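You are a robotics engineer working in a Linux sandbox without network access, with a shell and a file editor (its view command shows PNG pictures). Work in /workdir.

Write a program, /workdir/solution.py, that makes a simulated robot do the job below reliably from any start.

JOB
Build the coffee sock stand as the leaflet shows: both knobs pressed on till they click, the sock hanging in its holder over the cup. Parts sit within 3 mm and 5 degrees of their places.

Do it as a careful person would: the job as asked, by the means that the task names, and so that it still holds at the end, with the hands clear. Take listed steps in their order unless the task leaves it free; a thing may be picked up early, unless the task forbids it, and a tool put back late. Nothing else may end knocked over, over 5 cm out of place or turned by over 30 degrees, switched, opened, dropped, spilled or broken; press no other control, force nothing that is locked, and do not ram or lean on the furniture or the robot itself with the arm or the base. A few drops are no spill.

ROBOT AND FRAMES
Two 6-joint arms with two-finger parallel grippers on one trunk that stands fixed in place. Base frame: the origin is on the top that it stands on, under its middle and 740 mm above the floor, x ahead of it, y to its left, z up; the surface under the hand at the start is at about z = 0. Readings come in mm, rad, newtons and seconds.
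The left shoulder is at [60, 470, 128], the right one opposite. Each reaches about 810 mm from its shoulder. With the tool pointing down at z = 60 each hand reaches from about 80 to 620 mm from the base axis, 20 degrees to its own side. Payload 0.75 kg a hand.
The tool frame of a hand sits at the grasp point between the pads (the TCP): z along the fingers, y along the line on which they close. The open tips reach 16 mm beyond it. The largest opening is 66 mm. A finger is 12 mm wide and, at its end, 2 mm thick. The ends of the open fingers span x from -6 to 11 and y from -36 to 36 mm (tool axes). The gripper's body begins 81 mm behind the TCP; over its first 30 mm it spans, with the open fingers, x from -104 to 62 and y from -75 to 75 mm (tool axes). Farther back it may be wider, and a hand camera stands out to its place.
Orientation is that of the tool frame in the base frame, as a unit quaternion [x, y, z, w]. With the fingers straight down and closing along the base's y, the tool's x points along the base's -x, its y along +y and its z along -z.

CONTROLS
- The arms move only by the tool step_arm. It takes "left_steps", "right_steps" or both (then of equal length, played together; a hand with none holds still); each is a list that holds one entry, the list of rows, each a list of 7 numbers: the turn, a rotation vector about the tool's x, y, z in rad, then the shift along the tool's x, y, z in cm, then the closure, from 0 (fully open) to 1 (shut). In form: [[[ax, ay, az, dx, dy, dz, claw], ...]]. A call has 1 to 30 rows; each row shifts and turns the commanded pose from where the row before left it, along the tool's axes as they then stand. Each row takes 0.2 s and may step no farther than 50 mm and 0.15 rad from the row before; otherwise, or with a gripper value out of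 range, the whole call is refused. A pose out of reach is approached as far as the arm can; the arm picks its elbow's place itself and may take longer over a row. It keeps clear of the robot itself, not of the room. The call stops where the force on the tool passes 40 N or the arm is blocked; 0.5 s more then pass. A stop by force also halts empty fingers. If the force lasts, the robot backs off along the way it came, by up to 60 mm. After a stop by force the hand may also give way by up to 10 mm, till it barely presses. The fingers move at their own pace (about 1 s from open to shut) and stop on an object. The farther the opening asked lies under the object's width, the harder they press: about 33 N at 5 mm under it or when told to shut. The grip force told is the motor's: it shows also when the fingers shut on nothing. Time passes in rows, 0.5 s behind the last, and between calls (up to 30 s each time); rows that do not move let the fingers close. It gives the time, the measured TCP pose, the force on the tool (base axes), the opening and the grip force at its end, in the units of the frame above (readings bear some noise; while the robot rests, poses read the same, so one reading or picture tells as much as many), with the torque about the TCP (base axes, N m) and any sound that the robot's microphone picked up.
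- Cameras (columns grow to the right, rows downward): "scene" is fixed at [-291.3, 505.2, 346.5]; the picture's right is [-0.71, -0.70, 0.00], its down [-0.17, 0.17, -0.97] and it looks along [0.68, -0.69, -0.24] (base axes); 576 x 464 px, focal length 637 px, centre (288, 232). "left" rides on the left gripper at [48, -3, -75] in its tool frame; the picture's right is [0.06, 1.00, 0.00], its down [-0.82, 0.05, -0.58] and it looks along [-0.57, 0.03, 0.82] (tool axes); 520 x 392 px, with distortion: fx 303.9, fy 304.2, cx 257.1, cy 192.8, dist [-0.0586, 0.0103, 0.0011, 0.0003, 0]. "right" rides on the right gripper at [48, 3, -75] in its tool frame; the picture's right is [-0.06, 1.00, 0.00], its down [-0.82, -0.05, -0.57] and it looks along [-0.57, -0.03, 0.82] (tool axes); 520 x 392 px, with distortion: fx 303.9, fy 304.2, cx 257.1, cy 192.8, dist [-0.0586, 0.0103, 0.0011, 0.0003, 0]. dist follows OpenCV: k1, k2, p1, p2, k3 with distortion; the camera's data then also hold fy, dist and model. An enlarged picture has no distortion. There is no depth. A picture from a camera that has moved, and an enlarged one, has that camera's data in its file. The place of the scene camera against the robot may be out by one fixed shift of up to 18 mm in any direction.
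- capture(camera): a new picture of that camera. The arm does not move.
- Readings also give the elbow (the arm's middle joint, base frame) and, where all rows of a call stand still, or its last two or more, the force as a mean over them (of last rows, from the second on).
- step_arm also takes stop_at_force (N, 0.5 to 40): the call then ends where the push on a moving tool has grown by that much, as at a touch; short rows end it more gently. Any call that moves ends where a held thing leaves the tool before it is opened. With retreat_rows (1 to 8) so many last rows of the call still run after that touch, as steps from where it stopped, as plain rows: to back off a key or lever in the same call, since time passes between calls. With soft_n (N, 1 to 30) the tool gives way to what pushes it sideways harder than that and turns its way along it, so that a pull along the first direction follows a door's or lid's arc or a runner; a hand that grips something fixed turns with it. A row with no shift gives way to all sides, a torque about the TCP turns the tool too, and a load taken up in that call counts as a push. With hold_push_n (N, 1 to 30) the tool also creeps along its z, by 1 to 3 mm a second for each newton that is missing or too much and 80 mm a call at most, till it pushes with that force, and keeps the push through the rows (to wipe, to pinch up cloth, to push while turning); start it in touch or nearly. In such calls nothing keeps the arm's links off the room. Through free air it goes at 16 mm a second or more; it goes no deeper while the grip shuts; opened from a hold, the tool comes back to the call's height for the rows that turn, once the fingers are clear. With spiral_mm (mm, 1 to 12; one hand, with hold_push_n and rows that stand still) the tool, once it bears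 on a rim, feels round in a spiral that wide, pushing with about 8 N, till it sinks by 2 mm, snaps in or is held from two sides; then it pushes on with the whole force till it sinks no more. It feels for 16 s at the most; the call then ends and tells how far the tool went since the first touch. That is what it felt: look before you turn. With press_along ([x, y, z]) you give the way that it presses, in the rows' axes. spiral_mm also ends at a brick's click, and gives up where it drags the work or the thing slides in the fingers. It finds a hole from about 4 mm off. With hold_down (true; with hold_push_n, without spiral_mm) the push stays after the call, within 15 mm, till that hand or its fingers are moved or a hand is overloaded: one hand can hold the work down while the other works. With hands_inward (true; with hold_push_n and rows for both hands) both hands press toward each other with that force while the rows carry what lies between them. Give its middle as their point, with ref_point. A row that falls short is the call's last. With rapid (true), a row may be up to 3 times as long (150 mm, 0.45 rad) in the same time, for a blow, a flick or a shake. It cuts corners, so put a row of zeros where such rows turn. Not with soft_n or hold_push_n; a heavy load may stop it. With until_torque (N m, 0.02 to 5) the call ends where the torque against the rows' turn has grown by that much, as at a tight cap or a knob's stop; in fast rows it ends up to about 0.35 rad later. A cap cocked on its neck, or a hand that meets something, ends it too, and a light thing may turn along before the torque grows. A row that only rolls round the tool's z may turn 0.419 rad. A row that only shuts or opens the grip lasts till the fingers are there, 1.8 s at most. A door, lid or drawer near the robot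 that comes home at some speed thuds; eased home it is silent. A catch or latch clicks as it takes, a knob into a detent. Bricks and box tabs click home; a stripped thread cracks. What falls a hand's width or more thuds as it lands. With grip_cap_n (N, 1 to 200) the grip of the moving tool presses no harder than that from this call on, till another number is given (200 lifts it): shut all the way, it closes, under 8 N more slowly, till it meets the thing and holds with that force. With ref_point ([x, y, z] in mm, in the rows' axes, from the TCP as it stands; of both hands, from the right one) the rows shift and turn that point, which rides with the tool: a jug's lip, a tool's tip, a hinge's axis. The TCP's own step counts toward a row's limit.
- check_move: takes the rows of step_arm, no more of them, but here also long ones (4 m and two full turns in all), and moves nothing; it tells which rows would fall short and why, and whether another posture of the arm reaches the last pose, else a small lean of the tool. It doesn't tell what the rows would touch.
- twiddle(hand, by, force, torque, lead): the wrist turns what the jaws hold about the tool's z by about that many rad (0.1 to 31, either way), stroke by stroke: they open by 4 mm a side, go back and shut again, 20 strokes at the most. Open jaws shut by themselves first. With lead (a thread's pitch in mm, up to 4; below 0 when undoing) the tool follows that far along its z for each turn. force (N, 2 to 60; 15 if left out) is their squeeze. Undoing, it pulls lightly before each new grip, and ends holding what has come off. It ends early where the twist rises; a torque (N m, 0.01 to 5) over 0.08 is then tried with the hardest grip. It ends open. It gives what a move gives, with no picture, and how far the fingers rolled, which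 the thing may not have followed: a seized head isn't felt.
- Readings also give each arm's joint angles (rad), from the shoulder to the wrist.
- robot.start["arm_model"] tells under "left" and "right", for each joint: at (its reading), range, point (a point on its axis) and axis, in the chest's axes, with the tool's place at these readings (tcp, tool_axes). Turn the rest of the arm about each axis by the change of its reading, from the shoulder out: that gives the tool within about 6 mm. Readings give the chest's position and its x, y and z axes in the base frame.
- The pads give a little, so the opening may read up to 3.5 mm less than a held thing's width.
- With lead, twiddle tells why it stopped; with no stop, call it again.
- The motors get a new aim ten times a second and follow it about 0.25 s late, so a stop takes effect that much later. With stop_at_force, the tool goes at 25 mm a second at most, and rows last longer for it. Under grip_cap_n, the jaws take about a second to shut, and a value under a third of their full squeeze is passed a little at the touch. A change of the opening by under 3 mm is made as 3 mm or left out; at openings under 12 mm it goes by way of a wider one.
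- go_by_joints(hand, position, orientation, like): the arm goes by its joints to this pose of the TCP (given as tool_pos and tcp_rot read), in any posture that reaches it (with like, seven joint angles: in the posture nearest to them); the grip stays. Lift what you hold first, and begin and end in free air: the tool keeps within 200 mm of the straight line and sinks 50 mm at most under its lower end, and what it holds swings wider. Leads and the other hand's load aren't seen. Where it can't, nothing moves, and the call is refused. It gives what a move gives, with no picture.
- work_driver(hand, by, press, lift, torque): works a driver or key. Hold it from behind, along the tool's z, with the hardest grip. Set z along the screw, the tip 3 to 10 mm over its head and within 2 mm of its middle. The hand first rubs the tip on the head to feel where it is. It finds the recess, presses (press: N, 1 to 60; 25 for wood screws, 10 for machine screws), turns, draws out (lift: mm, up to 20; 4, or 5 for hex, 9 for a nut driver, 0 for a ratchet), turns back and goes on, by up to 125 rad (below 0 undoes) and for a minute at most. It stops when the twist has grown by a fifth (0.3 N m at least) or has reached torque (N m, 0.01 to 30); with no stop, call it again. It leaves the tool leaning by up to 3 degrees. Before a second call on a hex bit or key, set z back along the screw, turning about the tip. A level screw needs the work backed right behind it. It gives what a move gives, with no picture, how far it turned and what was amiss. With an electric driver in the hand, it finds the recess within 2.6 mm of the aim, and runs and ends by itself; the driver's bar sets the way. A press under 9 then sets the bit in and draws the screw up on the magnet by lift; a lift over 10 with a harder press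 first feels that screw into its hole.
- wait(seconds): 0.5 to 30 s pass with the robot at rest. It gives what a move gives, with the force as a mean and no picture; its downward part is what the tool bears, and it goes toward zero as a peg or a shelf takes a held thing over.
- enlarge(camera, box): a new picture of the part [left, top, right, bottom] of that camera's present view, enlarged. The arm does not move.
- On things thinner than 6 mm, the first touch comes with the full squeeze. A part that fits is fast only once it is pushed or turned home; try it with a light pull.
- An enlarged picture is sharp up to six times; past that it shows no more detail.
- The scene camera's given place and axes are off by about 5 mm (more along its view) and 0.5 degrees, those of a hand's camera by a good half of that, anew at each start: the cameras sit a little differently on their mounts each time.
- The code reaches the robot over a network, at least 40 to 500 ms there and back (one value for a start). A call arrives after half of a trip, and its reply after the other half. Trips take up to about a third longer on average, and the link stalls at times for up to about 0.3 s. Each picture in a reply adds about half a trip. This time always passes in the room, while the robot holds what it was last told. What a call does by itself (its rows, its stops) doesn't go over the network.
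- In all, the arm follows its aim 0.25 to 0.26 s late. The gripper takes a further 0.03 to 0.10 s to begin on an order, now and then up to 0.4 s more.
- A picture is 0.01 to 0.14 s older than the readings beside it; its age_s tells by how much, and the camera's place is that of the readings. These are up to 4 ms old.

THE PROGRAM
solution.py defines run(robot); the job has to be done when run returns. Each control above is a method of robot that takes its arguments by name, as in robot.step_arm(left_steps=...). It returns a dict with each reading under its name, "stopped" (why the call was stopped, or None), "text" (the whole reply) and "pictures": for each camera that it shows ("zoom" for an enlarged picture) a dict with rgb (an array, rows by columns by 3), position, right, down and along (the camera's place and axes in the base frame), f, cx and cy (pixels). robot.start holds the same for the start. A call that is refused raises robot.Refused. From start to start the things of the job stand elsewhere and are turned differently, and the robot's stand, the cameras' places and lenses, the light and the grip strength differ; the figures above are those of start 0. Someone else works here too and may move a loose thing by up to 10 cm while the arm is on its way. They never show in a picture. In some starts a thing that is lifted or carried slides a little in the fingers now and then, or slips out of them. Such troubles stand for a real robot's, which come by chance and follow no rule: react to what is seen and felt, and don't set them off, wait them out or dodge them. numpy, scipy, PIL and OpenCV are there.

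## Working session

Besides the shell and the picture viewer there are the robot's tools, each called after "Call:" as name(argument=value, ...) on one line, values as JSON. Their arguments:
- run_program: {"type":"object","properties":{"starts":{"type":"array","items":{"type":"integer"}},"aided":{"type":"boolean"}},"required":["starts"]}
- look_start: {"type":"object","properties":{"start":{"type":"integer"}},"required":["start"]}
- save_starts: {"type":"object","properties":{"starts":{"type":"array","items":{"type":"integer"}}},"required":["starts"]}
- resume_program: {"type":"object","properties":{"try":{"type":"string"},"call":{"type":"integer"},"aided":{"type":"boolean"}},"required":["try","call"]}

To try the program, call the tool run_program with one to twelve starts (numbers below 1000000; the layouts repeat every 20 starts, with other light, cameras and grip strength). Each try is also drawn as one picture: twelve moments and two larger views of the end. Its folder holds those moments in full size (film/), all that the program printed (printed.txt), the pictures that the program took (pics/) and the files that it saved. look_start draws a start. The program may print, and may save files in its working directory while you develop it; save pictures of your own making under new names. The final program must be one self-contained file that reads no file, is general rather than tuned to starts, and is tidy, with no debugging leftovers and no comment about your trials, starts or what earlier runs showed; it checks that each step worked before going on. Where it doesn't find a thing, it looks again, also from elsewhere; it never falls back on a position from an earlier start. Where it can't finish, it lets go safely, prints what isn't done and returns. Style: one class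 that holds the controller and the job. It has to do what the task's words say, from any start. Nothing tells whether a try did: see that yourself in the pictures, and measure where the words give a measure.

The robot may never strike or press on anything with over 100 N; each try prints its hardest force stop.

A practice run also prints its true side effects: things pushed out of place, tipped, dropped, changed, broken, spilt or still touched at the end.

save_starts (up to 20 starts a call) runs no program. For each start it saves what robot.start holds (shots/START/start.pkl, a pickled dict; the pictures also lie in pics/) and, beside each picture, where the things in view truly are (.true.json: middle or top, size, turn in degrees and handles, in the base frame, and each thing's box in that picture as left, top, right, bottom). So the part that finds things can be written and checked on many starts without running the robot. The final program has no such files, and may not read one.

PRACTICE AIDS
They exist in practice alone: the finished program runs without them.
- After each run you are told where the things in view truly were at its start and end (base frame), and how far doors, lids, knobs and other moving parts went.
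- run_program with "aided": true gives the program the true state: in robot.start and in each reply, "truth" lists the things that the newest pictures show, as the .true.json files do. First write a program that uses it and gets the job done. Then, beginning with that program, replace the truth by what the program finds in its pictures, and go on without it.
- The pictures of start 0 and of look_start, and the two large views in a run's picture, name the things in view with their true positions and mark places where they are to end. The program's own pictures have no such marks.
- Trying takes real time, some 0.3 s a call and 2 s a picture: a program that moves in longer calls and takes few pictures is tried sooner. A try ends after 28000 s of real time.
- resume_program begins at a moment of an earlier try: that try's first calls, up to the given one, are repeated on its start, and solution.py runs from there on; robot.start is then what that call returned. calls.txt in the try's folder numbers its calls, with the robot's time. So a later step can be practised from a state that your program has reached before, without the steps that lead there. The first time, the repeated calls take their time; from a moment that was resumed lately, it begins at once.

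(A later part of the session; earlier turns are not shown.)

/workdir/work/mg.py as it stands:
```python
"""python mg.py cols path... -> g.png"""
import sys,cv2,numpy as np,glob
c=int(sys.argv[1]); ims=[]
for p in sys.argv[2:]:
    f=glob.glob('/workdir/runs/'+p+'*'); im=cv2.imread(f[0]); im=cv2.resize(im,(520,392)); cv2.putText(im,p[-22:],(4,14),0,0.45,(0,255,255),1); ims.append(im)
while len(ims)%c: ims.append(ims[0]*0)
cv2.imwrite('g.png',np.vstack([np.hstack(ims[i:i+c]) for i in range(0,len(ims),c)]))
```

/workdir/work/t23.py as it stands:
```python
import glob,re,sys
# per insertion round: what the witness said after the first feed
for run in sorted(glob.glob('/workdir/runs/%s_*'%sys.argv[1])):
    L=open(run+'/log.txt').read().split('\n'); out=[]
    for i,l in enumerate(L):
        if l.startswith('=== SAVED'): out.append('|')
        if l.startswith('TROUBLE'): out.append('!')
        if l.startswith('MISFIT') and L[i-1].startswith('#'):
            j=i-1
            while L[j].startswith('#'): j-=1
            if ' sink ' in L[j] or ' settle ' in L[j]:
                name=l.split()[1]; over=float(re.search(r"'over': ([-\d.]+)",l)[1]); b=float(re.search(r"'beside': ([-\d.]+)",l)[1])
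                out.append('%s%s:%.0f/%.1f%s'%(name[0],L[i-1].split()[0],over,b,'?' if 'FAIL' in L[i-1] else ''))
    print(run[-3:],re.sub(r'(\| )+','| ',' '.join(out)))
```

Call:
run_program(starts=[145,149,150,151,152,153,154,155,156,157,158,159], aided=true)

```text
start 145: the program ran to its end; ended at 1709 s after 966 calls; force stops 0; side effects: none; picture: runs/036_start145/film.png
truly, at the start (base frame, mm): sock stand base middle [339.0, -23.0, 18.0], turned -171.0 degrees; turned post middle [400.0, 245.0, 121.0], turned -90.0 degrees; turned post middle [400.0, 170.0, 121.0], turned -90.0 degrees; sock holder middle [297.0, -302.0, 26.0], turned -89.0 degrees; coffee sock middle [412.0, -289.0, 71.0], turned -89.0 degrees; little enamel cup middle [295.0, 146.0, 39.0], turned -90.0 degrees; post knob middle [275.0, 255.0, 24.0], turned -90.0 degrees; post knob middle [328.0, 241.0, 24.0], turned 39.0 degrees; post board middle [340.0, 190.0, 15.0], turned -90.0 degrees; sock board middle [352.0, -301.0, 55.0], turned -89.0 degrees; sock stand leaflet middle [636.0, -96.0, 133.0], turned -95.0 degrees
truly, at the end (base frame, mm): sock stand base middle [236.0, -54.0, 18.0], turned -160.0 degrees; turned post middle [166.0, -79.0, 121.0], turned -147.0 degrees; turned post middle [307.0, -28.0, 121.0], turned -157.0 degrees; sock holder middle [236.0, -54.0, 211.0], turned 20.0 degrees; coffee sock middle [260.0, -78.0, 178.0], turned -43.0 degrees; little enamel cup middle [250.0, -66.0, 59.0], turned -43.0 degrees; post knob middle [166.0, -79.0, 231.0], turned 114.0 degrees; post knob middle [307.0, -28.0, 231.0], turned 137.0 degrees; sock board middle [351.0, -301.0, 55.0], turned -89.0 degrees; post board middle [340.0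, 190.0, 15.0], turned -90.0 degrees
truly, parts that move: brown mailer left inner wall turns from 90 (shut) to 0 (open) degrees: 0 at the start, 0 to 0 on the way, 0 at the end
The stand is built.

start 149: the program ran to its end; ended at 938 s after 665 calls; force stops 0; side effects: none; picture: runs/036_start149/film.png
truly, at the start (base frame, mm): sock stand base middle [315.0, -45.0, 18.0], turned 137.0 degrees; turned post middle [400.0, 245.0, 121.0], turned -90.0 degrees; turned post middle [400.0, 170.0, 121.0], turned -90.0 degrees; sock holder middle [306.0, -313.0, 26.0], turned -80.0 degrees; coffee sock middle [417.0, -281.0, 71.0], turned -80.0 degrees; little enamel cup middle [295.0, 146.0, 39.0], turned -90.0 degrees; post knob middle [354.0, 144.0, 24.0], turned -4.0 degrees; post knob middle [305.0, 250.0, 24.0], turned 105.0 degrees; post board middle [340.0, 190.0, 15.0], turned -90.0 degrees; sock board middle [360.0, -303.0, 55.0], turned -80.0 degrees; sock stand leaflet middle [645.0, -43.0, 133.0], turned -81.0 degrees
truly, at the end (base frame, mm): sock stand base middle [240.0, -74.0, 18.0], turned -163.0 degrees; turned post middle [168.0, -96.0, 121.0], turned -149.0 degrees; turned post middle [312.0, -52.0, 121.0], turned -157.0 degrees; sock holder middle [240.0, -75.0, 211.0], turned 17.0 degrees; coffee sock middle [263.0, -99.0, 178.0], turned -46.0 degrees; little enamel cup middle [251.0, -89.0, 59.0], turned -49.0 degrees; post knob middle [168.0, -96.0, 231.0], turned -136.0 degrees; post knob middle [312.0, -52.0, 231.0], turned -55.0 degrees; sock board middle [360.0, -303.0, 55.0], turned -80.0 degrees; post board middle [340.0, 190.0, 15.0], turned -90.0 degrees
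Mishap: the right arm was stopped: stopped in row 25 (right hand): the held thing left the tool; the commanded pose is now the measured one
The stand is built.

start 150: the program ran to its end; ended at 983 s after 601 calls; force stops 0; side effects: none; picture: runs/036_start150/film.png
truly, at the start (base frame, mm): sock stand base middle [273.0, -11.0, 18.0], turned -29.0 degrees; turned post middle [350.0, 295.0, 121.0], turned -90.0 degrees; turned post middle [350.0, 220.0, 121.0], turned -90.0 degrees; sock holder middle [221.0, -289.0, 26.0], turned -87.0 degrees; coffee sock middle [351.0, -297.0, 68.0], turned 78.0 degrees; little enamel cup middle [245.0, 196.0, 39.0], turned -90.0 degrees; post knob middle [235.0, 277.0, 24.0], turned -77.0 degrees; post knob middle [283.0, 305.0, 24.0], turned -90.0 degrees; post board middle [290.0, 240.0, 15.0], turned -90.0 degrees; sock board middle [276.0, -286.0, 55.0], turned -87.0 degrees; sock stand leaflet middle [607.0, 101.0, 133.0], turned -91.0 degrees
truly, at the end (base frame, mm): sock stand base middle [244.0, -23.0, 18.0], turned 17.0 degrees; turned post middle [172.0, -44.0, 121.0], turned -139.0 degrees; turned post middle [316.0, -1.0, 121.0], turned -143.0 degrees; sock holder middle [243.0, -23.0, 211.0], turned 17.0 degrees; coffee sock middle [266.0, -48.0, 178.0], turned -49.0 degrees; little enamel cup middle [256.0, -36.0, 59.0], turned -49.0 degrees; post knob middle [172.0, -44.0, 231.0], turned 134.0 degrees; post knob middle [316.0, -1.0, 231.0], turned 5.0 degrees; sock board middle [274.0, -286.0, 55.0], turned -87.0 degrees; post board middle [290.0, 240.0, 15.0], turned -90.0 degrees
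The stand is built.

start 151: the program ran to its end; ended at 1091 s after 624 calls; force stops 0; side effects: none; picture: runs/036_start151/film.png
truly, at the start (base frame, mm): sock stand base middle [269.0, -121.0, 18.0], turned 12.0 degrees; turned post middle [352.0, 182.0, 121.0], turned -89.0 degrees; turned post middle [354.0, 107.0, 121.0], turned -89.0 degrees; sock holder middle [230.0, -351.0, 26.0], turned -90.0 degrees; coffee sock middle [345.0, -341.0, 71.0], turned -90.0 degrees; little enamel cup middle [277.0, 63.0, 39.0], turned -88.0 degrees; post knob middle [227.0, 190.0, 24.0], turned -89.0 degrees; post knob middle [306.0, 163.0, 24.0], turned 32.0 degrees; post board middle [294.0, 126.0, 15.0], turned -89.0 degrees; sock board middle [285.0, -352.0, 55.0], turned -90.0 degrees; sock stand leaflet middle [582.0, -131.0, 133.0], turned -110.0 degrees
truly, at the end (base frame, mm): sock stand base middle [239.0, -107.0, 18.0], turned 19.0 degrees; turned post middle [169.0, -132.0, 121.0], turned -130.0 degrees; turned post middle [310.0, -83.0, 121.0], turned -148.0 degrees; sock holder middle [239.0, -107.0, 211.0], turned 19.0 degrees; coffee sock middle [263.0, -132.0, 178.0], turned -46.0 degrees; little enamel cup middle [254.0, -120.0, 59.0], turned -45.0 degrees; post knob middle [169.0, -132.0, 231.0], turned 122.0 degrees; post knob middle [310.0, -83.0, 231.0], turned -76.0 degrees; sock board middle [285.0, -352.0, 55.0], turned -90.0 degrees; post board middle [293.0, 127.0, 15.0], turned -88.0 degrees
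The stand is built.

start 152: the program ran to its end; ended at 1073 s after 669 calls; force stops 0; side effects: none; picture: runs/036_start152/film.png
truly, at the start (base frame, mm): sock stand base middle [310.0, -87.0, 18.0], turned -180.0 degrees; turned post middle [400.0, 245.0, 121.0], turned -90.0 degrees; turned post middle [400.0, 170.0, 121.0], turned -90.0 degrees; sock holder middle [314.0, -322.0, 26.0], turned -77.0 degrees; coffee sock middle [423.0, -285.0, 71.0], turned -77.0 degrees; little enamel cup middle [295.0, 146.0, 39.0], turned -90.0 degrees; post knob middle [284.0, 231.0, 24.0], turned 83.0 degrees; post knob middle [373.0, 121.0, 24.0], turned -58.0 degrees; post board middle [340.0, 190.0, 15.0], turned -90.0 degrees; sock board middle [367.0, -310.0, 55.0], turned -77.0 degrees; sock stand leaflet middle [647.0, -89.0, 133.0], turned -96.0 degrees
truly, at the end (base frame, mm): sock stand base middle [253.0, -77.0, 18.0], turned -162.0 degrees; turned post middle [182.0, -100.0, 121.0], turned -142.0 degrees; turned post middle [324.0, -54.0, 121.0], turned -150.0 degrees; sock holder middle [253.0, -77.0, 211.0], turned 18.0 degrees; coffee sock middle [276.0, -101.0, 178.0], turned -45.0 degrees; little enamel cup middle [266.0, -90.0, 59.0], turned -46.0 degrees; post knob middle [182.0, -100.0, 231.0], turned -85.0 degrees; post knob middle [324.0, -54.0, 231.0], turned -172.0 degrees; sock board middle [367.0, -310.0, 55.0], turned -77.0 degrees; post board middle [340.0, 190.0, 15.0], turned -90.0 degrees
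truly, parts that move: brown mailer left inner wall turns from 90 (shut) to 0 (open) degrees: 0 at the start, 0 to 0 on the way, 0 at the end; brown mailer right outer wall turns from 90 (shut) to 0 (open) degrees: 0 at the start, 0 to 0 on the way, 0 at the end
The stand is built.

start 153: the program ran to its end; ended at 1015 s after 618 calls; force stops 0; side effects: none; picture: runs/036_start153/film.png
truly, at the start (base frame, mm): sock stand base middle [290.0, 69.0, 18.0], turned 162.0 degrees; turned post middle [292.0, 332.0, 121.0], turned -91.0 degrees; turned post middle [291.0, 257.0, 121.0], turned -91.0 degrees; sock holder middle [184.0, -218.0, 26.0], turned -80.0 degrees; coffee sock middle [295.0, -186.0, 71.0], turned -80.0 degrees; little enamel cup middle [186.0, 235.0, 39.0], turned -91.0 degrees; post knob middle [246.0, 264.0, 24.0], turned -16.0 degrees; post board middle [232.0, 278.0, 15.0], turned -91.0 degrees; sock board middle [238.0, -209.0, 55.0], turned -80.0 degrees; sock stand leaflet middle [554.0, 174.0, 133.0], turned -94.0 degrees
truly, at the end (base frame, mm): sock stand base middle [232.0, 35.0, 18.0], turned -164.0 degrees; turned post middle [160.0, 13.0, 121.0], turned -124.0 degrees; turned post middle [304.0, 55.0, 121.0], turned -143.0 degrees; sock holder middle [232.0, 35.0, 211.0], turned 16.0 degrees; coffee sock middle [254.0, 10.0, 178.0], turned -49.0 degrees; little enamel cup middle [245.0, 21.0, 59.0], turned -48.0 degrees; post knob middle [304.0, 55.0, 231.0], turned 46.0 degrees; post knob middle [160.0, 13.0, 231.0], turned -70.0 degrees; post board middle [232.0, 278.0, 15.0], turned -91.0 degrees; sock board middle [238.0, -209.0, 55.0], turned -80.0 degrees; sock stand leaflet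 middle [554.0, 174.0, 133.0], turned -94.0 degrees
The stand is built.

start 154: the program ran to its end; ended at 928 s after 606 calls; force stops 0; side effects: none; picture: runs/036_start154/film.png
truly, at the start (base frame, mm): sock stand base middle [337.0, -99.0, 18.0], turned 142.0 degrees; turned post middle [354.0, 182.0, 121.0], turned -94.0 degrees; turned post middle [350.0, 107.0, 121.0], turned -94.0 degrees; sock holder middle [252.0, -343.0, 26.0], turned -91.0 degrees; coffee sock middle [368.0, -334.0, 71.0], turned -92.0 degrees; little enamel cup middle [274.0, 113.0, 39.0], turned -125.0 degrees; post knob middle [230.0, 200.0, 24.0], turned -94.0 degrees; post knob middle [288.0, 196.0, 24.0], turned -94.0 degrees; post board middle [291.0, 131.0, 15.0], turned -94.0 degrees; sock board middle [307.0, -344.0, 55.0], turned -91.0 degrees; sock stand leaflet middle [635.0, 0.0, 133.0], turned -79.0 degrees
truly, at the end (base frame, mm): sock stand base middle [241.0, -103.0, 18.0], turned -169.0 degrees; turned post middle [167.0, -118.0, 121.0], turned -148.0 degrees; turned post middle [314.0, -89.0, 121.0], turned -170.0 degrees; sock holder middle [240.0, -104.0, 211.0], turned 11.0 degrees; coffee sock middle [260.0, -132.0, 178.0], turned -53.0 degrees; little enamel cup middle [253.0, -118.0, 59.0], turned -55.0 degrees; post knob middle [167.0, -118.0, 231.0], turned 7.0 degrees; post knob middle [314.0, -89.0, 231.0], turned -23.0 degrees; sock board middle [307.0, -344.0, 55.0], turned -91.0 degrees; post board middle [291.0, 131.0, 15.0], turned -94.0 degrees
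The stand is built.

start 155: the program ran to its end; ended at 946 s after 638 calls; force stops 0; side effects: none; picture: runs/036_start155/film.png
truly, at the start (base frame, mm): sock stand base middle [312.0, 38.0, 18.0], turned 173.0 degrees; turned post middle [400.0, 295.0, 121.0], turned -90.0 degrees; turned post middle [400.0, 220.0, 121.0], turned -90.0 degrees; sock holder middle [320.0, -279.0, 26.0], turned -70.0 degrees; coffee sock middle [424.0, -228.0, 71.0], turned -70.0 degrees; little enamel cup middle [291.0, 223.0, 39.0], turned -74.0 degrees; post knob middle [275.0, 305.0, 24.0], turned -90.0 degrees; post knob middle [333.0, 305.0, 24.0], turned -90.0 degrees; post board middle [340.0, 240.0, 15.0], turned -90.0 degrees; sock board middle [371.0, -260.0, 55.0], turned -70.0 degrees; brown mailer right outer wall middle [350.0, -134.0, -106.0], turned to 0.0 degrees (shut 90.0, open 0.0); brown mailer middle [350.0, 0.0, -106.0], turned -90.0 degrees; sock stand leaflet middle [681.0, -15.0, 133.0], turned -82.0 degrees
truly, at the end (base frame, mm): sock stand base middle [232.0, -33.0, 18.0], turned -167.0 degrees; turned post middle [159.0, -50.0, 121.0], turned -155.0 degrees; turned post middle [305.0, -16.0, 121.0], turned -146.0 degrees; sock holder middle [232.0, -33.0, 211.0], turned 13.0 degrees; coffee sock middle [253.0, -60.0, 178.0], turned -50.0 degrees; little enamel cup middle [244.0, -47.0, 59.0], turned -52.0 degrees; post knob middle [305.0, -16.0, 231.0], turned 152.0 degrees; post knob middle [159.0, -50.0, 231.0], turned -19.0 degrees; post board middle [340.0, 240.0, 15.0], turned -90.0 degrees; sock board middle [371.0, -260.0, 55.0], turned -70.0 degrees
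truly, parts that move: brown mailer right outer wall turns from 90 (shut) to 0 (open) degrees: 0 at the start, 0 to 0 on the way, 0 at the end
The stand is built.

start 156: the program ran to its end; ended at 946 s after 655 calls; force stops 0; side effects: none; picture: runs/036_start156/film.png
truly, at the start (base frame, mm): sock stand base middle [290.0, -53.0, 18.0], turned 51.0 degrees; turned post middle [400.0, 245.0, 121.0], turned -90.0 degrees; turned post middle [400.0, 170.0, 121.0], turned -90.0 degrees; sock holder middle [295.0, -300.0, 26.0], turned -90.0 degrees; coffee sock middle [410.0, -289.0, 71.0], turned -90.0 degrees; little enamel cup middle [295.0, 146.0, 39.0], turned -90.0 degrees; post knob middle [275.0, 255.0, 24.0], turned -90.0 degrees; post knob middle [355.0, 177.0, 24.0], turned 121.0 degrees; post board middle [340.0, 190.0, 15.0], turned -90.0 degrees; sock board middle [350.0, -300.0, 55.0], turned -90.0 degrees; sock stand leaflet middle [630.0, 12.0, 133.0], turned -90.0 degrees
truly, at the end (base frame, mm): sock stand base middle [241.0, -58.0, 18.0], turned 19.0 degrees; turned post middle [169.0, -82.0, 121.0], turned -152.0 degrees; turned post middle [312.0, -34.0, 121.0], turned -141.0 degrees; sock holder middle [240.0, -58.0, 211.0], turned 19.0 degrees; coffee sock middle [265.0, -83.0, 178.0], turned -44.0 degrees; little enamel cup middle [254.0, -71.0, 59.0], turned -47.0 degrees; post knob middle [169.0, -82.0, 231.0], turned -13.0 degrees; post knob middle [312.0, -34.0, 231.0], turned 23.0 degrees; sock board middle [350.0, -300.0, 55.0], turned -90.0 degrees; post board middle [340.0, 190.0, 15.0], turned -90.0 degrees
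The stand is built.

start 157: the program ran to its end; ended at 1670 s after 860 calls; force stops 0; side effects: none; picture: runs/036_start157/film.png
truly, at the start (base frame, mm): sock stand base middle [355.0, -28.0, 18.0], turned -167.0 degrees; turned post middle [408.0, 230.0, 121.0], turned -98.0 degrees; turned post middle [398.0, 156.0, 121.0], turned -98.0 degrees; sock holder middle [286.0, -290.0, 26.0], turned -95.0 degrees; coffee sock middle [402.0, -289.0, 71.0], turned -95.0 degrees; little enamel cup middle [300.0, 143.0, 39.0], turned 76.0 degrees; post knob middle [286.0, 257.0, 24.0], turned -98.0 degrees; post knob middle [343.0, 249.0, 24.0], turned -98.0 degrees; post board middle [342.0, 184.0, 15.0], turned -98.0 degrees; sock board middle [341.0, -295.0, 55.0], turned -95.0 degrees; sock stand leaflet middle [674.0, -76.0, 133.0], turned -99.0 degrees
truly, at the end (base frame, mm): sock stand base middle [230.0, -50.0, 18.0], turned -160.0 degrees; turned post middle [159.0, -75.0, 121.0], turned -140.0 degrees; turned post middle [300.0, -24.0, 121.0], turned -152.0 degrees; sock holder middle [230.0, -50.0, 211.0], turned 20.0 degrees; coffee sock middle [254.0, -74.0, 178.0], turned -44.0 degrees; little enamel cup middle [243.0, -62.0, 59.0], turned -43.0 degrees; post knob middle [159.0, -75.0, 231.0], turned 87.0 degrees; post knob middle [301.0, -24.0, 231.0], turned -6.0 degrees; sock board middle [341.0, -295.0, 55.0], turned -95.0 degrees; post board middle [342.0, 184.0, 15.0], turned -98.0 degrees
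The stand is built.

start 158: the program ran to its end; ended at 666 s after 367 calls; force stops 0; side effects: none; picture: runs/036_start158/film.png
truly, at the start (base frame, mm): sock stand base middle [219.0, 1.0, 18.0], turned -99.0 degrees; turned post middle [300.0, 295.0, 121.0], turned -90.0 degrees; turned post middle [300.0, 220.0, 121.0], turned -90.0 degrees; sock holder middle [201.0, -262.0, 26.0], turned -83.0 degrees; coffee sock middle [314.0, -236.0, 71.0], turned -83.0 degrees; little enamel cup middle [195.0, 196.0, 39.0], turned -90.0 degrees; post knob middle [202.0, 297.0, 24.0], turned 35.0 degrees; post knob middle [255.0, 203.0, 24.0], turned 47.0 degrees; post board middle [240.0, 240.0, 15.0], turned -90.0 degrees; sock stand leaflet middle [551.0, 88.0, 133.0], turned -94.0 degrees; sock board middle [256.0, -255.0, 55.0], turned -83.0 degrees
truly, at the end (base frame, mm): sock stand base middle [220.0, -5.0, 18.0], turned -158.0 degrees; turned post middle [301.0, 295.0, 121.0], turned -96.0 degrees; turned post middle [300.0, 220.0, 121.0], turned -90.0 degrees; sock holder middle [201.0, -262.0, 26.0], turned -83.0 degrees; coffee sock middle [314.0, -236.0, 71.0], turned -83.0 degrees; little enamel cup middle [195.0, 196.0, 39.0], turned -90.0 degrees; post knob middle [202.0, 297.0, 24.0], turned 35.0 degrees; post knob middle [255.0, 203.0, 24.0], turned 47.0 degrees; sock board middle [256.0, -255.0, 55.0], turned -83.0 degrees; post board middle [240.0, 240.0, 15.0], turned -90.0 degrees
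Mishap: the left hand has met something
Mishap: the left hand has met something
Mishap: the left hand has met something
Mishap: the left hand has met something
Mishap: the left hand has met something
Mishap: the left hand has met something
Mishap: the left hand has met something
Mishap: the left hand has met something
Mishap: the left hand has met something
Mishap: the left hand has met something
Mishap: the left hand has met something
Mishap: the left hand has met something
Mishap: the left hand has met something
Mishap: the left hand has met something
Not done: cup, holder, sock, post, post, knob, knob not in place.

start 159: the program ran to its end; ended at 933 s after 610 calls; force stops 0; side effects: none; picture: runs/036_start159/film.png
truly, at the start (base frame, mm): sock stand base middle [308.0, -14.0, 18.0], turned 4.0 degrees; turned post middle [357.0, 284.0, 121.0], turned -90.0 degrees; turned post middle [357.0, 209.0, 121.0], turned -90.0 degrees; sock holder middle [246.0, -282.0, 26.0], turned -69.0 degrees; coffee sock middle [349.0, -230.0, 71.0], turned -69.0 degrees; little enamel cup middle [287.0, 182.0, 39.0], turned -109.0 degrees; post knob middle [233.0, 295.0, 24.0], turned -90.0 degrees; post knob middle [291.0, 294.0, 24.0], turned -90.0 degrees; post board middle [297.0, 229.0, 15.0], turned -90.0 degrees; sock board middle [297.0, -262.0, 55.0], turned -69.0 degrees; sock stand leaflet middle [584.0, 51.0, 133.0], turned -85.0 degrees
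truly, at the end (base frame, mm): sock stand base middle [249.0, -26.0, 18.0], turned 16.0 degrees; turned post middle [177.0, -46.0, 121.0], turned -135.0 degrees; turned post middle [322.0, -5.0, 121.0], turned -150.0 degrees; sock holder middle [249.0, -25.0, 211.0], turned 16.0 degrees; coffee sock middle [273.0, -50.0, 178.0], turned -47.0 degrees; little enamel cup middle [261.0, -39.0, 59.0], turned -50.0 degrees; post knob middle [322.0, -5.0, 231.0], turned 153.0 degrees; post knob middle [177.0, -46.0, 231.0], turned 107.0 degrees; sock board middle [297.0, -262.0, 55.0], turned -69.0 degrees; post board middle [297.0, 229.0, 15.0], turned -90.0 degrees
truly, parts that move: brown mailer left inner wall turns from 90 (shut) to 0 (open) degrees: 0 at the start, 0 to 0 on the way, 0 at the end
The stand is built.
```

```bash
cd /workdir/work; cp -r src src_036; python ev.py 036; python t30.py 036 | tail -22; python t23.py 036 | cut -c1-260
```

```text
145 DONE  post 0.3,0.2 z121,121 knob 0.3,0.2 z231,231 hold 0.5/+0 z211 cup 0.3/+2 z59 sock 1.7/+2 z178 | b:50+40+4 p1:95 p2:100 cup:64+71+69+14 h:62 k1:81 k2:86 s:52+70+64+14 end:24
149 DONE  post 0.3,0.3 z121,121 knob 0.3,0.3 z231,231 hold 1.0/+0 z211 cup 1.5/-1 z59 sock 0.9/+2 z178 | b:33+31+33+4 p1:109 p2:64 cup:70+14 h:60 k1:80 k2:72 s:52+14 end:23
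150 DONE  post 0.7,0.4 z121,121 knob 0.7,0.4 z231,231 hold 1.1/+0 z211 cup 0.6/-1 z59 sock 0.1/-1 z178 | b:49+36+4 p1:53 p2:71 cup:55+14 h:67 k1:71 k2:78 s:59+15 end:23
151 DONE  post 0.6,0.3 z121,121 knob 0.6,0.3 z231,231 hold 0.5/+0 z211 cup 1.6/+1 z59 sock 0.7/+0 z178 | b:68+34+4 p1:67 p2:79 cup:57+14 h:60 k1:70 k2:78 s:50+14 end:23
152 DONE  post 0.4,0.4 z121,121 knob 0.4,0.4 z231,231 hold 0.0/+0 z211 cup 0.3/+1 z59 sock 0.8/+2 z178 | b:33+33+4 p1:67 p2:67 cup:52+67+14 h:55 k1:90 k2:89 s:55+14 end:23
153 DONE  post 0.7,0.1 z121,121 knob 0.1,0.7 z231,231 hold 0.7/+0 z211 cup 0.7/+1 z59 sock 0.9/+0 z178 | b:66+31+4 p1:71 p2:59 cup:55+14 h:70 k1:83 k2:73 s:49+14 end:23
154 DONE  post 0.4,0.3 z121,121 knob 0.4,0.3 z231,231 hold 0.9/+0 z211 cup 1.8/-1 z59 sock 2.1/+1 z178 | b:37+35+4 p1:61 p2:74 cup:61+14 h:59 k1:78 k2:87 s:53+14 end:23
155 DONE  post 0.2,0.2 z121,121 knob 0.2,0.2 z231,231 hold 0.0/+0 z211 cup 0.8/+0 z59 sock 1.4/+2 z178 | b:50+41+5 p1:65 p2:58 cup:53+14 h:87 k1:79 k2:81 s:62+14 end:23
156 DONE  post 0.9,0.6 z121,121 knob 0.9,0.6 z231,231 hold 0.7/+0 z211 cup 0.9/-1 z59 sock 1.7/+2 z178 | b:32+40+4 p1:92 p2:59 cup:54+14 h:92 k1:80 k2:86 s:58+14 end:24
157 DONE  post 0.4,0.1 z121,121 knob 0.4,0.9 z231,231 hold 0.5/+0 z211 cup 0.3/+2 z59 sock 1.1/+1 z178 | b:32+35+4 p1:110 p2:119 cup:35+64+67+70+14 h:59 k1:72 k2:81 s:55+14 end:23
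158 NOT   post 272.1,197.2 z121,121 knob 287.6,183.2 z24,24 hold 257.7/+75 z26 cup 220.9/-47 z39 sock 217.2/-40 z71 | b:51+33+4 p1:19+18+21+18+18+20+22+20+20+18+20+20+19+20
159 DONE  post 0.4,0.6 z121,121 knob 0.6,0.4 z231,231 hold 0.7/+0 z211 cup 0.9/-1 z59 sock 0.8/+2 z178 | b:48+37+4 p1:57 p2:73 cup:56+14 h:62 k1:84 k2:75 s:56+15 end:23
036 145 l az -83 +1 true [ 1.1  1.8] [ 1.0  0.8] [-0.7  3.0] est [ 0.1  0.1] [-0.8 -0.6] [-0.9  0.9]
036 145 r az 124 -1 true [-1.1  1.3] [ 2.2 -0.4] [ 2.2 -0.4] est [-1.1  0.9] [ 2.1 -0.8] [ 1.5 -0.7]
036 145 r az  94 +1 true [ 0.8 -0.8] [ 1.0 -1.0] [ 0.6 -0.5] est [ 1.1 -0.1] [ 0.3  0.4] [-0.0  0.2]
036 149 l az -61 -1 true [ 0.8  0.6] [ 0.4  1.5] [ 0.4  1.5] est [ 0.5  0.9] [ 0.1  0.9] [-0.2  1.0]
036 150 l az -91 +1 true [ 1.0 -0.1] [ 0.0 -0.1] [-1.0 -0.1] est [ 0.9  0.0] [ 0.0  0.1] [-0.6 -0.1]
036 151 l az -55 -1 true [ 1.9 -1.0] [ 1.3 -0.2] [ 1.0 -1.6] est [ 1.3 -0.6] [ 0.3 -0.2] [-0.4 -0.6]
036 152 l az -89 +1 true [ 0.5  0.4] [-1.5 -0.6] [-2.3  0.2] est [ 0.5  0.8] [-1.5 -0.3] [-1.3  0.3]
036 152 l az -87 +1 true [-1.4 -0.8] [ 0.5  0.4] [-0.3  0.2] est [-1.0 -1.2] [ 0.4  0.0] [-0.1  0.0]
036 153 l az -91 +1 true [ 0.8  1.1] [-0.2  0.1] [-0.8  0.6] est [ 1.1  1.2] [-0.1  0.5] [-0.4  0.1]
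036 154 l az -96 +1 true [ 1.1 -0.8] [-0.3  1.4] [-0.3  1.4] est [ 0.7  0.7] [-0.6  2.0] [-0.7  1.2]
036 155 l az -91 +1 true [ 1.4  0.6] [ 0.4 -0.4] [-0.6  0.6] est [ 0.6  0.3] [ 0.4  0.0] [-1.0  0.1]
036 156 l az -85 +1 true [ 2.4 -0.8] [-0.3  0.2] [-0.5  0.4] est [ 1.8 -0.8] [-0.1  0.5] [-0.4 -0.3]
036 157 l az -59 -1 true [ 2.1  0.1] [-1.7 -0.7] [-1.5 -2.6] est [ 3.1 -0.1] [-0.7 -1.5] [-0.3 -1.8]
036 157 r az 127 -1 true [ 1.2  2.7] [ 1.2  2.4] [ 1.2  2.3] est [ 0.4  2.2] [ 1.0  1.7] [ 0.6  0.5]
036 157 r az 125 -1 true [ 0.8 -0.1] [ 1.6  0.2] [ 0.8 -0.1] est [ 0.3  0.5] [ 0.9 -0.1] [ 0.6 -0.2]
036 159 l az -99 +1 true [ 0.8  0.2] [-1.2 -0.1] [-1.2 -0.1] est [ 1.1 -0.5] [-0.5 -1.0] [-0.4 -0.6]
mean [ 0.9  0.3  0.3  0.2 -0.2  0.3  0.7  0.3  0.1  0.1 -0.2 -0.0]
sd [ 0.9  1.0  1.1  0.9  1.1  1.3  1.0  0.8  0.8  0.9  0.7  0.7]
err [ 0.2  0.0  0.2  0.1  0.1  0.3] [ 0.5  0.7  0.6  0.7  0.7  0.8]
release [-0.5  0.1] [ 0.5  0.9]
145 | p#153:17/2.3 p#182:4/3.0 | p#258:16/2.3 p#280:9/1.4 | c#346:1/1.3 | c#419:2/2.7 | c#488:1/0.6 | h#560:17/0.7 h#564:1/3.0 | k#620:4/2.4 | k#705:3/1.1 | s#782:4/1.6 | s#852:3/0.5 | s#917:2/0.4 | |
149 | ! | p#172:16/3.9 p#201:8/1.5 | p#264:9/1.5 | c#336:1/0.9 | h#407:18/2.2 h#413:2/3.1 | k#474:3/2.8 | k#546:5/1.4 | s#617:2/1.3 | |
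150 | p#134:10/0.9 | p#198:9/1.2 p#207:0/2.0 | c#262:1/0.4 | h#337:15/1.7 h#343:2/3.9 | k#396:6/1.0 | k#473:2/1.5 | s#552:1/0.1 | |
151 | p#159:10/0.8 p#167:0/1.9 | p#222:17/4.3 p#244:11/0.3 | c#302:1/0.9 | h#371:18/1.9 h#378:2/2.9 | k#431:6/0.6 | k#504:3/1.4 | s#576:3/1.1 | |
152 | p#128:10/0.2 | p#195:6/0.5 p#198:-0/0.5 | c#250:1/2.1 | c#317:-0/0.2 | h#381:16/0.9 h#387:3/4.1 | k#457:4/1.8 | k#542:5/1.3 | s#621:4/2.1 | |
153 | p#157:10/0.7 p#166:1/1.7 | p#220:8/0.7 p#225:0/0.8 | c#280:1/1.1 | h#359:15/1.9 h#364:2/3.4 | k#427:2/1.3 | k#499:4/2.7 | s#570:2/0.6 | |
154 | p#127:7/2.9 p#130:-1/2.4 | p#202:8/0.9 | c#265:1/1.8 | h#335:18/3.4 h#340:2/1.5 | k#394:4/2.8 | k#484:4/0.5 | s#559:2/0.3 | |
155 | p#148:8/1.4 p#155:3/4.7 | p#209:7/0.5 p#213:-0/0.9 | c#266:1/0.2 | h#331:25/1.4 h#364:18/1.3 h#368:1/3.0 | k#426:4/3.3 | k#508:4/1.8 | s#591:2/1.5 | |
156 | p#133:16/1.5 p#159:11/0.4 | p#219:10/1.2 | c#275:1/0.4 | h#377:18/2.4 h#382:1/0.6 | k#440:6/1.7 k#445:3/4.1 | k#524:6/3.9 k#526:6/4.3 | s#606:4/1.7 | |
157 | p#137:16/3.0 p#167:11/0.9 p#175:1/3.1 | p#257:17/1.8 p#290:7/1.2 p#294:-1/1.1 | c#393:2/1.1 | c#460:1/1.0 | c#531:1/1.5 | h#598:17/1.2 h#604:2/2.9 | k#657:5/1.2 | k#737:3/1.6 | s#812:3/0.7 | |
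158 | ! | ! | ! | ! | ! | ! | ! | ! | ! | ! | ! | ! | ! | !
159 | p#138:9/1.3 | p#211:5/1.6 p#214:-1/1.4 | c#269:1/0.9 | h#338:18/1.7 h#345:2/4.6 | k#399:2/1.0 | k#485:5/1.2 | s#561:3/2.0 | |
```

```bash
cd /workdir/work; grep -nE "SAVED|TROUBLE" ../runs/036_start158/log.txt | head -9 | cut -c1-140; n=$(grep -n TROUBLE ../runs/036_start158/log.txt | head -1 | cut -d: -f1); sed -n "$((n-16)),$((n+18))p" ../runs/036_start158/log.txt | sed -E 's/ +/ /g; s/\[ /[/g' | cut -c1-150
```

```text
7:=== SAVED 0 call 6
72:=== SAVED 0 call 57
105:=== SAVED 0 call 90
109:=== SAVED 1 call 94
125:TROUBLE the left hand has met something install>pick_up>take>settle
129:=== SAVED 1 call 113
145:TROUBLE the left hand has met something install>pick_up>take>settle
149:=== SAVED 1 call 131
168:TROUBLE the left hand has met something install>pick_up>take>settle
=== SAVED 1 call 94
 #96 t183 r 13 travel [221.7 -310.8 330. ] lag [12 -3 -16 -7 10 13] F [0 2 -3] w 66.0 
 #98 t190 l 6 travel [243.5 261. 245.5] lag [4 11 3 -7 0 2] F [0 1 3] w 66.0 
#99 L post ok s0.85 n199 sl19 su3 [-0.7 -0.9 -1.2] [0.1 3.9 2.8] -> (301.4 222.3 29.9) y-5.6 t0.1 T(300 220 121 -90 0)
MISFIT post {'beside': 198.2, 'over': -0.1, 'lean': 0.1, 'spin': 0.0} [5.9 198.2 -0.1]
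MISFIT post {'beside': 198.2, 'over': -0.1, 'lean': 0.1, 'spin': 0.0} [5.9 198.2 -0.1]
PLAN post left cost 0.4 az -50 dip 55 [-0.8 -1.8 2. -0.1 0.8 0.2] az -68 dip 55 [-1.1 -1.3 1.4 -0.1 0.8 0.2] 0.1s
 #100 t193 l 7 set_width [242.5 260.9 244.5] lag [4 11 1 -7 0 2] F [0 1 2] w 49.9 
 #102 t196 l 9 travel [278. 249.8 251.7] lag [13 -10 5 -21 -4 22] F [4 -6 3] w 49.9 
#103 L post ok s0.76 n111 sl11 su2 [-0.8 -1. -0.5] [1.9 0.1 3.6] -> (300.7 223.3 30.1) y-6.2 t0.2 T(300 220 121 -90 0)
 #104 t199 l 4 glide [290.6 236.5 223.8] lag [9 13 2 -17 2 12] F [-1 0 3] w 49.9 
#105 L post ok s0.79 n111 sl7 su2 [-1. -0.6 0.4] [0. -2.4 1.1] -> (300.0 223.3 30.1) y-5.6 t0.1 T(300 220 121 -90 0)
 #106 t201 l 3 settle [290.2 234.8 220.6] lag [9 13 3 -17 0 13] F [-1 0 4] w 49.9 
 #107 t203 l 6 glide [297.8 226.8 208.2] lag [3 27 -1 -12 7 -7] F [-2 3 9] w 49.9 
 #108 t205 l 3 settle [301.8 222.9 209.8] lag [0 26 18 -14 6 -29] F [3 -1 20] w 50.1 
 #109 t206 l 3 settle [300.7 222.7 209.9] lag [4 33 27 -29 18 -42] F [5 -4 29] w 50.2 
TROUBLE the left hand has met something install>pick_up>take>settle
 #110 t208 l 3 relax [301.3 223.5 209.7] lag [7 9 5 -24 3 10] F [1 -1 5] w 49.9 
 #111 t209 r 3 relax [221.8 -311.5 330.3] lag [7 1 -7 -4 5 8] F [3 4 4] w 66.0 
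 #113 t212 l 10 travel [219.8 306. 326.5] lag [11 -3 -15 -12 8 6] F [2 -1 -4] w 49.9 
=== SAVED 1 call 113
 #114 t220 l 7 set_width [219.8 306. 326.5] lag [11 -3 -15 -12 8 6] F [-1 0 0] w 66.0 
 #116 t222 l 5 travel [253.7 281. 247. ] lag [5 14 3 -7 -2 5] F [-2 1 4] w 66.0 
#117 L post ok s0.78 n174 sl10 su1 [-0.4 -0.5 -0.7] [1.8 0.6 2.1] -> (300.4 223.4 30.1) y-3.8 t0.2 T(300 220 121 -90 0)
MISFIT post {'beside': 198.7, 'over': 0.1, 'lean': 0.2, 'spin': 0.0} [5.3 198.6 0.1]
MISFIT post {'beside': 198.7, 'over': 0.1, 'lean': 0.2, 'spin': 0.0} [5.3 198.6 0.1]
PLAN post left cost 0.5 az -49 dip 55 [-0.8 -1.8 2. -0.1 0.8 0.1] az -68 dip 55 [-1.1 -1.3 1.4 -0.1 0.8 0.2] 0.2s
 #118 t225 l 7 set_width [252.8 281.1 245.9] lag [5 14 1 -7 -2 5] F [-1 0 1] w 49.9 
 #120 t228 l 7 travel [276.2 250.6 249.6] lag [8 -10 1 -15 -3 10] F [4 -4 4] w 49.9 
#121 L post ok s0.82 n151 sl8 su1 [-0.6 -0.5 -0.2] [0. -1. 1.1] -> (300.3 223.5 30.1) y-3.6 t0.2 T(300 220 121 -90 0)
 #122 t230 l 4 glide [289. 236.8 225.2] lag [-1 13 4 -9 -7 3] F [1 1 4] w 49.9 
#123 L post ok s0.80 n127 sl6 su1 [-0.7 -0.4 0.6] [0.8 -2.1 -0.2] -> (300.2 223.4 30.1) y-3.8 t0.2 T(300 220 121 -90 0)
 #124 t233 l 3 settle [289.8 234.1 220.3] lag [0 11 5 -6 -6 4] F [0 0 4] w 49.9 
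 #125 t235 l 5 glide [298.3 227.8 209.3] lag [1 30 -1 -12 6 -6] F [-3 4 9] w 49.9 
 #126 t236 l 3 settle [299.2 225.2 209.9] lag [1 43 5 -21 10 -19] F [-4 4 14] w 49.9 
```

```bash
cd /workdir/work; grep -E " post |SPOT post " ../runs/036_start158/log.txt | grep -v board | head -8 | cut -c1-170; tail -14 ../runs/036_start158/log.txt | cut -c1-150; grep -n LAY ../runs/036_start158/log.txt | head; python mg.py 2 036_start158/m103_l_post 036_start158/m105_l_post
```

```text
SPOT post False score 0.00 0.5s
SPOT post False score 0.00 0.4s
#19 L post ok s0.82 n313 sl123 su2 [-0.1 -1.2 -0. ] [-0.3  2.9  8.8] -> (302.2 222.4 29.6) y0.1 t0.6 T(300 220 121 -90 0)
SPOT post True score 0.28 3.9s
SPOT post False score 0.00 0.8s
SPOT post False score 0.00 0.1s
#30 R post ok s0.75 n242 sl156 su0 [0.1 1.2 0. ] [ 0.8  2.6 -2.7] -> (293.7 202.1 24.5) y-0.2 t0.2 T(300 220 121 -90 0)
SPOT post True score 0.31 3.5s
  #367 t665 l 10 travel [221.6 307.3 327.7] lag [  5  -5 -10  -9   1  -1] F [ 2 -1 -4] w 49.9   
left offset [ 0.5 -0.1  0.4  0.4  0.2  0.4] wob [ 0. -0. -0.  0. -0.  0.] sh [ 60.9 469.3 128.6] mount [ 45.5  -5.5 -74.1]
right offset [ 0.3  0.  -0.1 -0.4 -2.1  0.7] wob [-0.  0.  0.  0. -0.  0.] sh [  59.3 -469.9  127.5] mount [ 49.8  -0.8 -75.4]
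    base (225.8 -3.7 0.1) y22.3 t0.4
    cup (196.0 216.2 9.8) y-89.5 t0.0
    holder (209.7 -264.8 15.1) y97.8 t0.1
    sock (316.9 -200.3 109.5) y-82.5 t0.3
    post (299.8 223.2 30.0) y-0.3 t0.2
    post (300.4 223.5 30.3) y-3.6 t0.4
    knob (255.7 205.3 9.9) y0.1 t0.0
    knob (202.1 299.1 9.9) y0.4 t0.0
    post board (240.8 242.8 -0.3) y0.8 t0.0
    sock board (292.3 -248.0 -0.1) y7.4 t0.1
NOT DONE
66:LAY su0 [0.1 0.5] -0.2
67:LAY su1 [-0.3  0.1] 2.0
68:LAY su1 [0. 0.] 2.8
69:LAY su1 [-0. -0.] 4.5
70:LAY su1 [-0.  0.] 4.3
71:LAY su0 [-0.2  0.1] 0.7
73:LAY su0 [ 0.1 -0.1] -0.1
```

View /workdir/runs/036_start158/film.png

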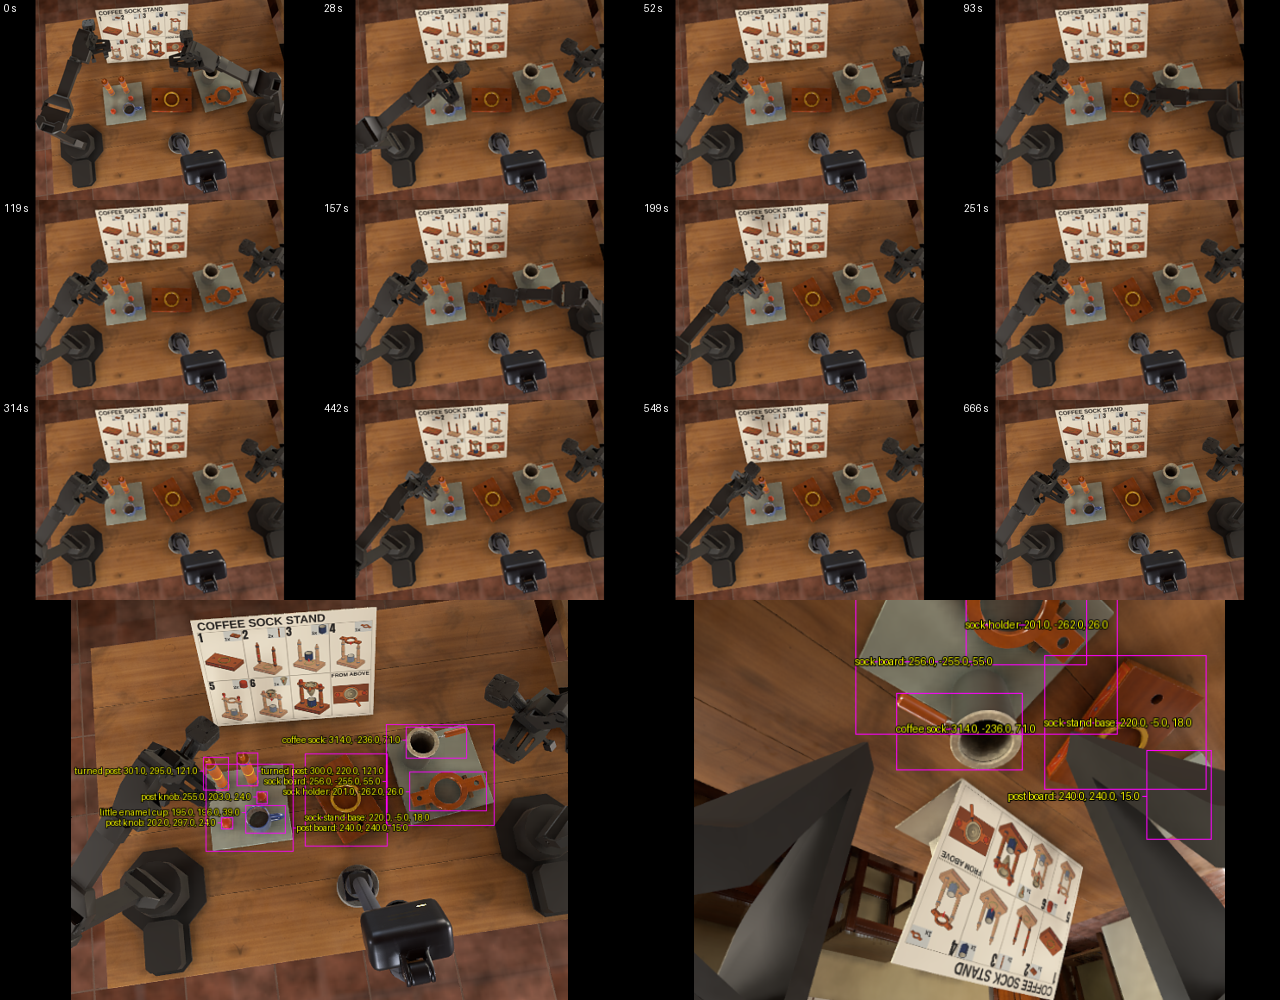

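```bash
cd /workdir/work; sed -n 8,65p ../runs/036_start158/log.txt | grep -v "False score 0.0" | sed -E 's/ +/ /g; s/\[ /[/g; s/lag.*//' | cut -c1-150; ls ../runs/036_start158/v*.png; python - <<'E'
import cv2,glob,numpy as np
f=sorted(glob.glob('/workdir/runs/036_start158/v0*.png'))+sorted(glob.glob('/workdir/runs/036_start158/m*sockboard*'))
ims=[cv2.imread(x) for x in f]
while len(ims)%3: ims.append(ims[0]*0)
cv2.imwrite('g.png',np.vstack([np.hstack(ims[i:i+3]) for i in range(0,len(ims),3)]))
E
```

```text
 #8 t14 l 7 travel [207.1 179.7 327. ] 
#10 L base ok s0.91 n290 sl150 su0 [-0.5 1.4 -2.4] [-0.6 -3.9 1.7] -> (227.0 2.2 0.0) y81.7 t0.0 T(219 1 18 -99 0)
SPOT base True score 0.52 10.9s
#11 L knob FAIL s0.29 n29 sl134 su-1 [0. 0. 0.] [0. 0. 0.] -> (530.8 -59.5 5.0) y0.0 t0.0
SPOT knob False score 0.19 4.1s
#12 L knob FAIL s0.28 n28 sl134 su-1 [0. 0. 0.] [0. 0. 0.] -> (530.8 -59.5 5.0) y0.0 t0.0
SPOT knob False score 0.19 3.8s
#13 L holder ok s0.90 n217 sl147 su1 [-0.2 -0.8 1.6] [-4.9 7.9 4.4] -> (211.3 -264.3 15.1) y97.7 t0.1 T(201 -262 26 -83 0)
SPOT holder True score 0.22 40.1s
#14 L sock ok s0.82 n373 sl134 su0 [0.5 -0.4 -1.5] [-3.2 7.4 5.1] -> (318.3 -202.1 108.3) y-82.5 t0.5 T(314 -236 71 -83 0)
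SPOT sock True score 0.36 11.3s
#15 L sock board ok s0.50 n58 sl133 su1 [0.7 0.6 6.8] [-21.8 -7.5 -1.5] -> (299.0 -248.6 -0.1) y7.3 t0.1 T(314 -236 71 -83 0)
SPOT sock board True score 0.16 26.4s
 #17 t38 l 6 travel [224.8 284.8 288.7] 
#19 L post ok s0.82 n313 sl123 su2 [-0.1 -1.2 -0. ] [-0.3 2.9 8.8] -> (302.2 222.4 29.6) y0.1 t0.6 T(300 220 121 -90 0)
SPOT post True score 0.28 3.9s
#20 L cup ok s0.84 n201 sl123 su0 [0. -0.3 0.7] [1. 0.6 2. ] -> (197.9 214.3 6.2) y-89.3 t0.1 T(195 196 39 -90 0)
SPOT cup True score 0.25 8.4s
#21 L knob ok s0.66 n68 sl123 su0 [1.4 0.4 -0.1] [0.9 -1.6 -0.6] -> (258.5 202.9 5.2) y-0.4 t0.0 T(255 203 24 47 0)
SPOT knob True score 0.34 6.8s
 #23 t46 l 4 travel [222.8 308.8 329.1] 
 #25 t52 r 10 travel [145.9 -307.4 360.1] 
 #28 t59 r 13 travel [241.6 -143. 285.9] 
#30 R post ok s0.75 n242 sl156 su0 [0.1 1.2 0. ] [0.8 2.6 -2.7] -> (293.7 202.1 24.5) y-0.2 t0.2 T(300 220 121 -90 0)
SPOT post True score 0.31 3.5s
 #32 t66 r 9 travel [223. -308.2 327.8] 
 #34 t72 l 11 travel [134.6 120.9 326.8] 
#36 L knob FAIL s0.19 n18 sl129 su-1 [0. 0. 0.] [0. 0. 0.] -> (532.2 -47.5 5.0) y0.0 t0.0
SPOT knob False score 0.21 2.8s
 #38 t80 l 8 travel [122.5 223.7 255.7] 
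#40 L knob ok s0.88 n91 sl123 su0 [0.2 -0.7 -0. ] [-0.4 -0.7 1.6] -> (202.6 297.1 5.2) y-0.1 t0.0 T(202 297 24 35 0)
SPOT knob True score 0.40 2.4s
#41 L post board ok s0.95 n163 sl123 su1 [-0.3 -0. 0.8] [-2.7 -4.2 -3.2] -> (240.7 241.0 -0.2) y0.8 t0.0
SPOT post board True score 0.35 11.2s
 #43 t88 l 10 travel [220.9 308.1 328.8] 
 #45 t93 r 15 travel [158.7 -74.9 167.3] 
#46 R fingers ok s0.97 n138 sl5 su1 [-0. 0.2 -0.2] [0.1 0.3 -0.8] -> (158.6 -74.9 167.1) y-129.2 t176.6
#46 R base ok s0.94 n304 sl38 su4 [-1.8 1.3 0.7] [-0.2 -11.7 -0.7] -> (226.9 1.0 -0.1) y82.7 t0.1 T(219 1 18 -99 0)
 #48 t98 r 13 travel [251.4 -95.8 166.7] 
#49 R fingers ok s0.98 n140 sl4 su0 [-0.1 0.1 -0. ] [-0.1 0.2 -0.5] -> (251.4 -95.8 166.6) y-74.5 t176.8
#49 R base ok s0.92 n266 sl13 su3 [-0.6 -1.3 -0.1] [-2.3 -3.4 -1.7] -> (223.9 1.1 -0.1) y81.8 t0.1 T(219 1 18 -99 0)
 #51 t103 r 15 travel [223.4 -308.1 327.7] 
 #53 t108 l 15 travel [261.2 93.6 176.5] 
#54 L fingers ok s0.97 n137 sl5 su0 [0.1 0.1 -0. ] [0.1 0.2 0.3] -> (261.2 93.6 176.6) y74.9 t169.7
#54 L base ok s0.86 n239 sl13 su1 [-0.2 -0.9 -0.1] [-1.4 -1.9 -0.1] -> (223.8 0.7 -0.2) y81.7 t0.1 T(219 1 18 -99 0)
 #56 t112 l 10 travel [186.3 99.4 159.5] 
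#57 L fingers ok s0.99 n144 sl4 su0 [-0.1 0.1 -0. ] [-0.1 0.1 0.3] -> (186.3 99.3 159.6) y114.0 t178.3
#57 L base ok s0.87 n277 sl9 su1 [0.3 0.8 0.1] [-1.3 0.5 0.3] -> (223.8 0.7 -0.2) y81.7 t0.1 T(219 1 18 -99 0)
../runs/036_start158/v009.png
../runs/036_start158/v018.png
../runs/036_start158/v026.png
../runs/036_start158/v029.png
../runs/036_start158/v035.png
../runs/036_start158/v039.png
```

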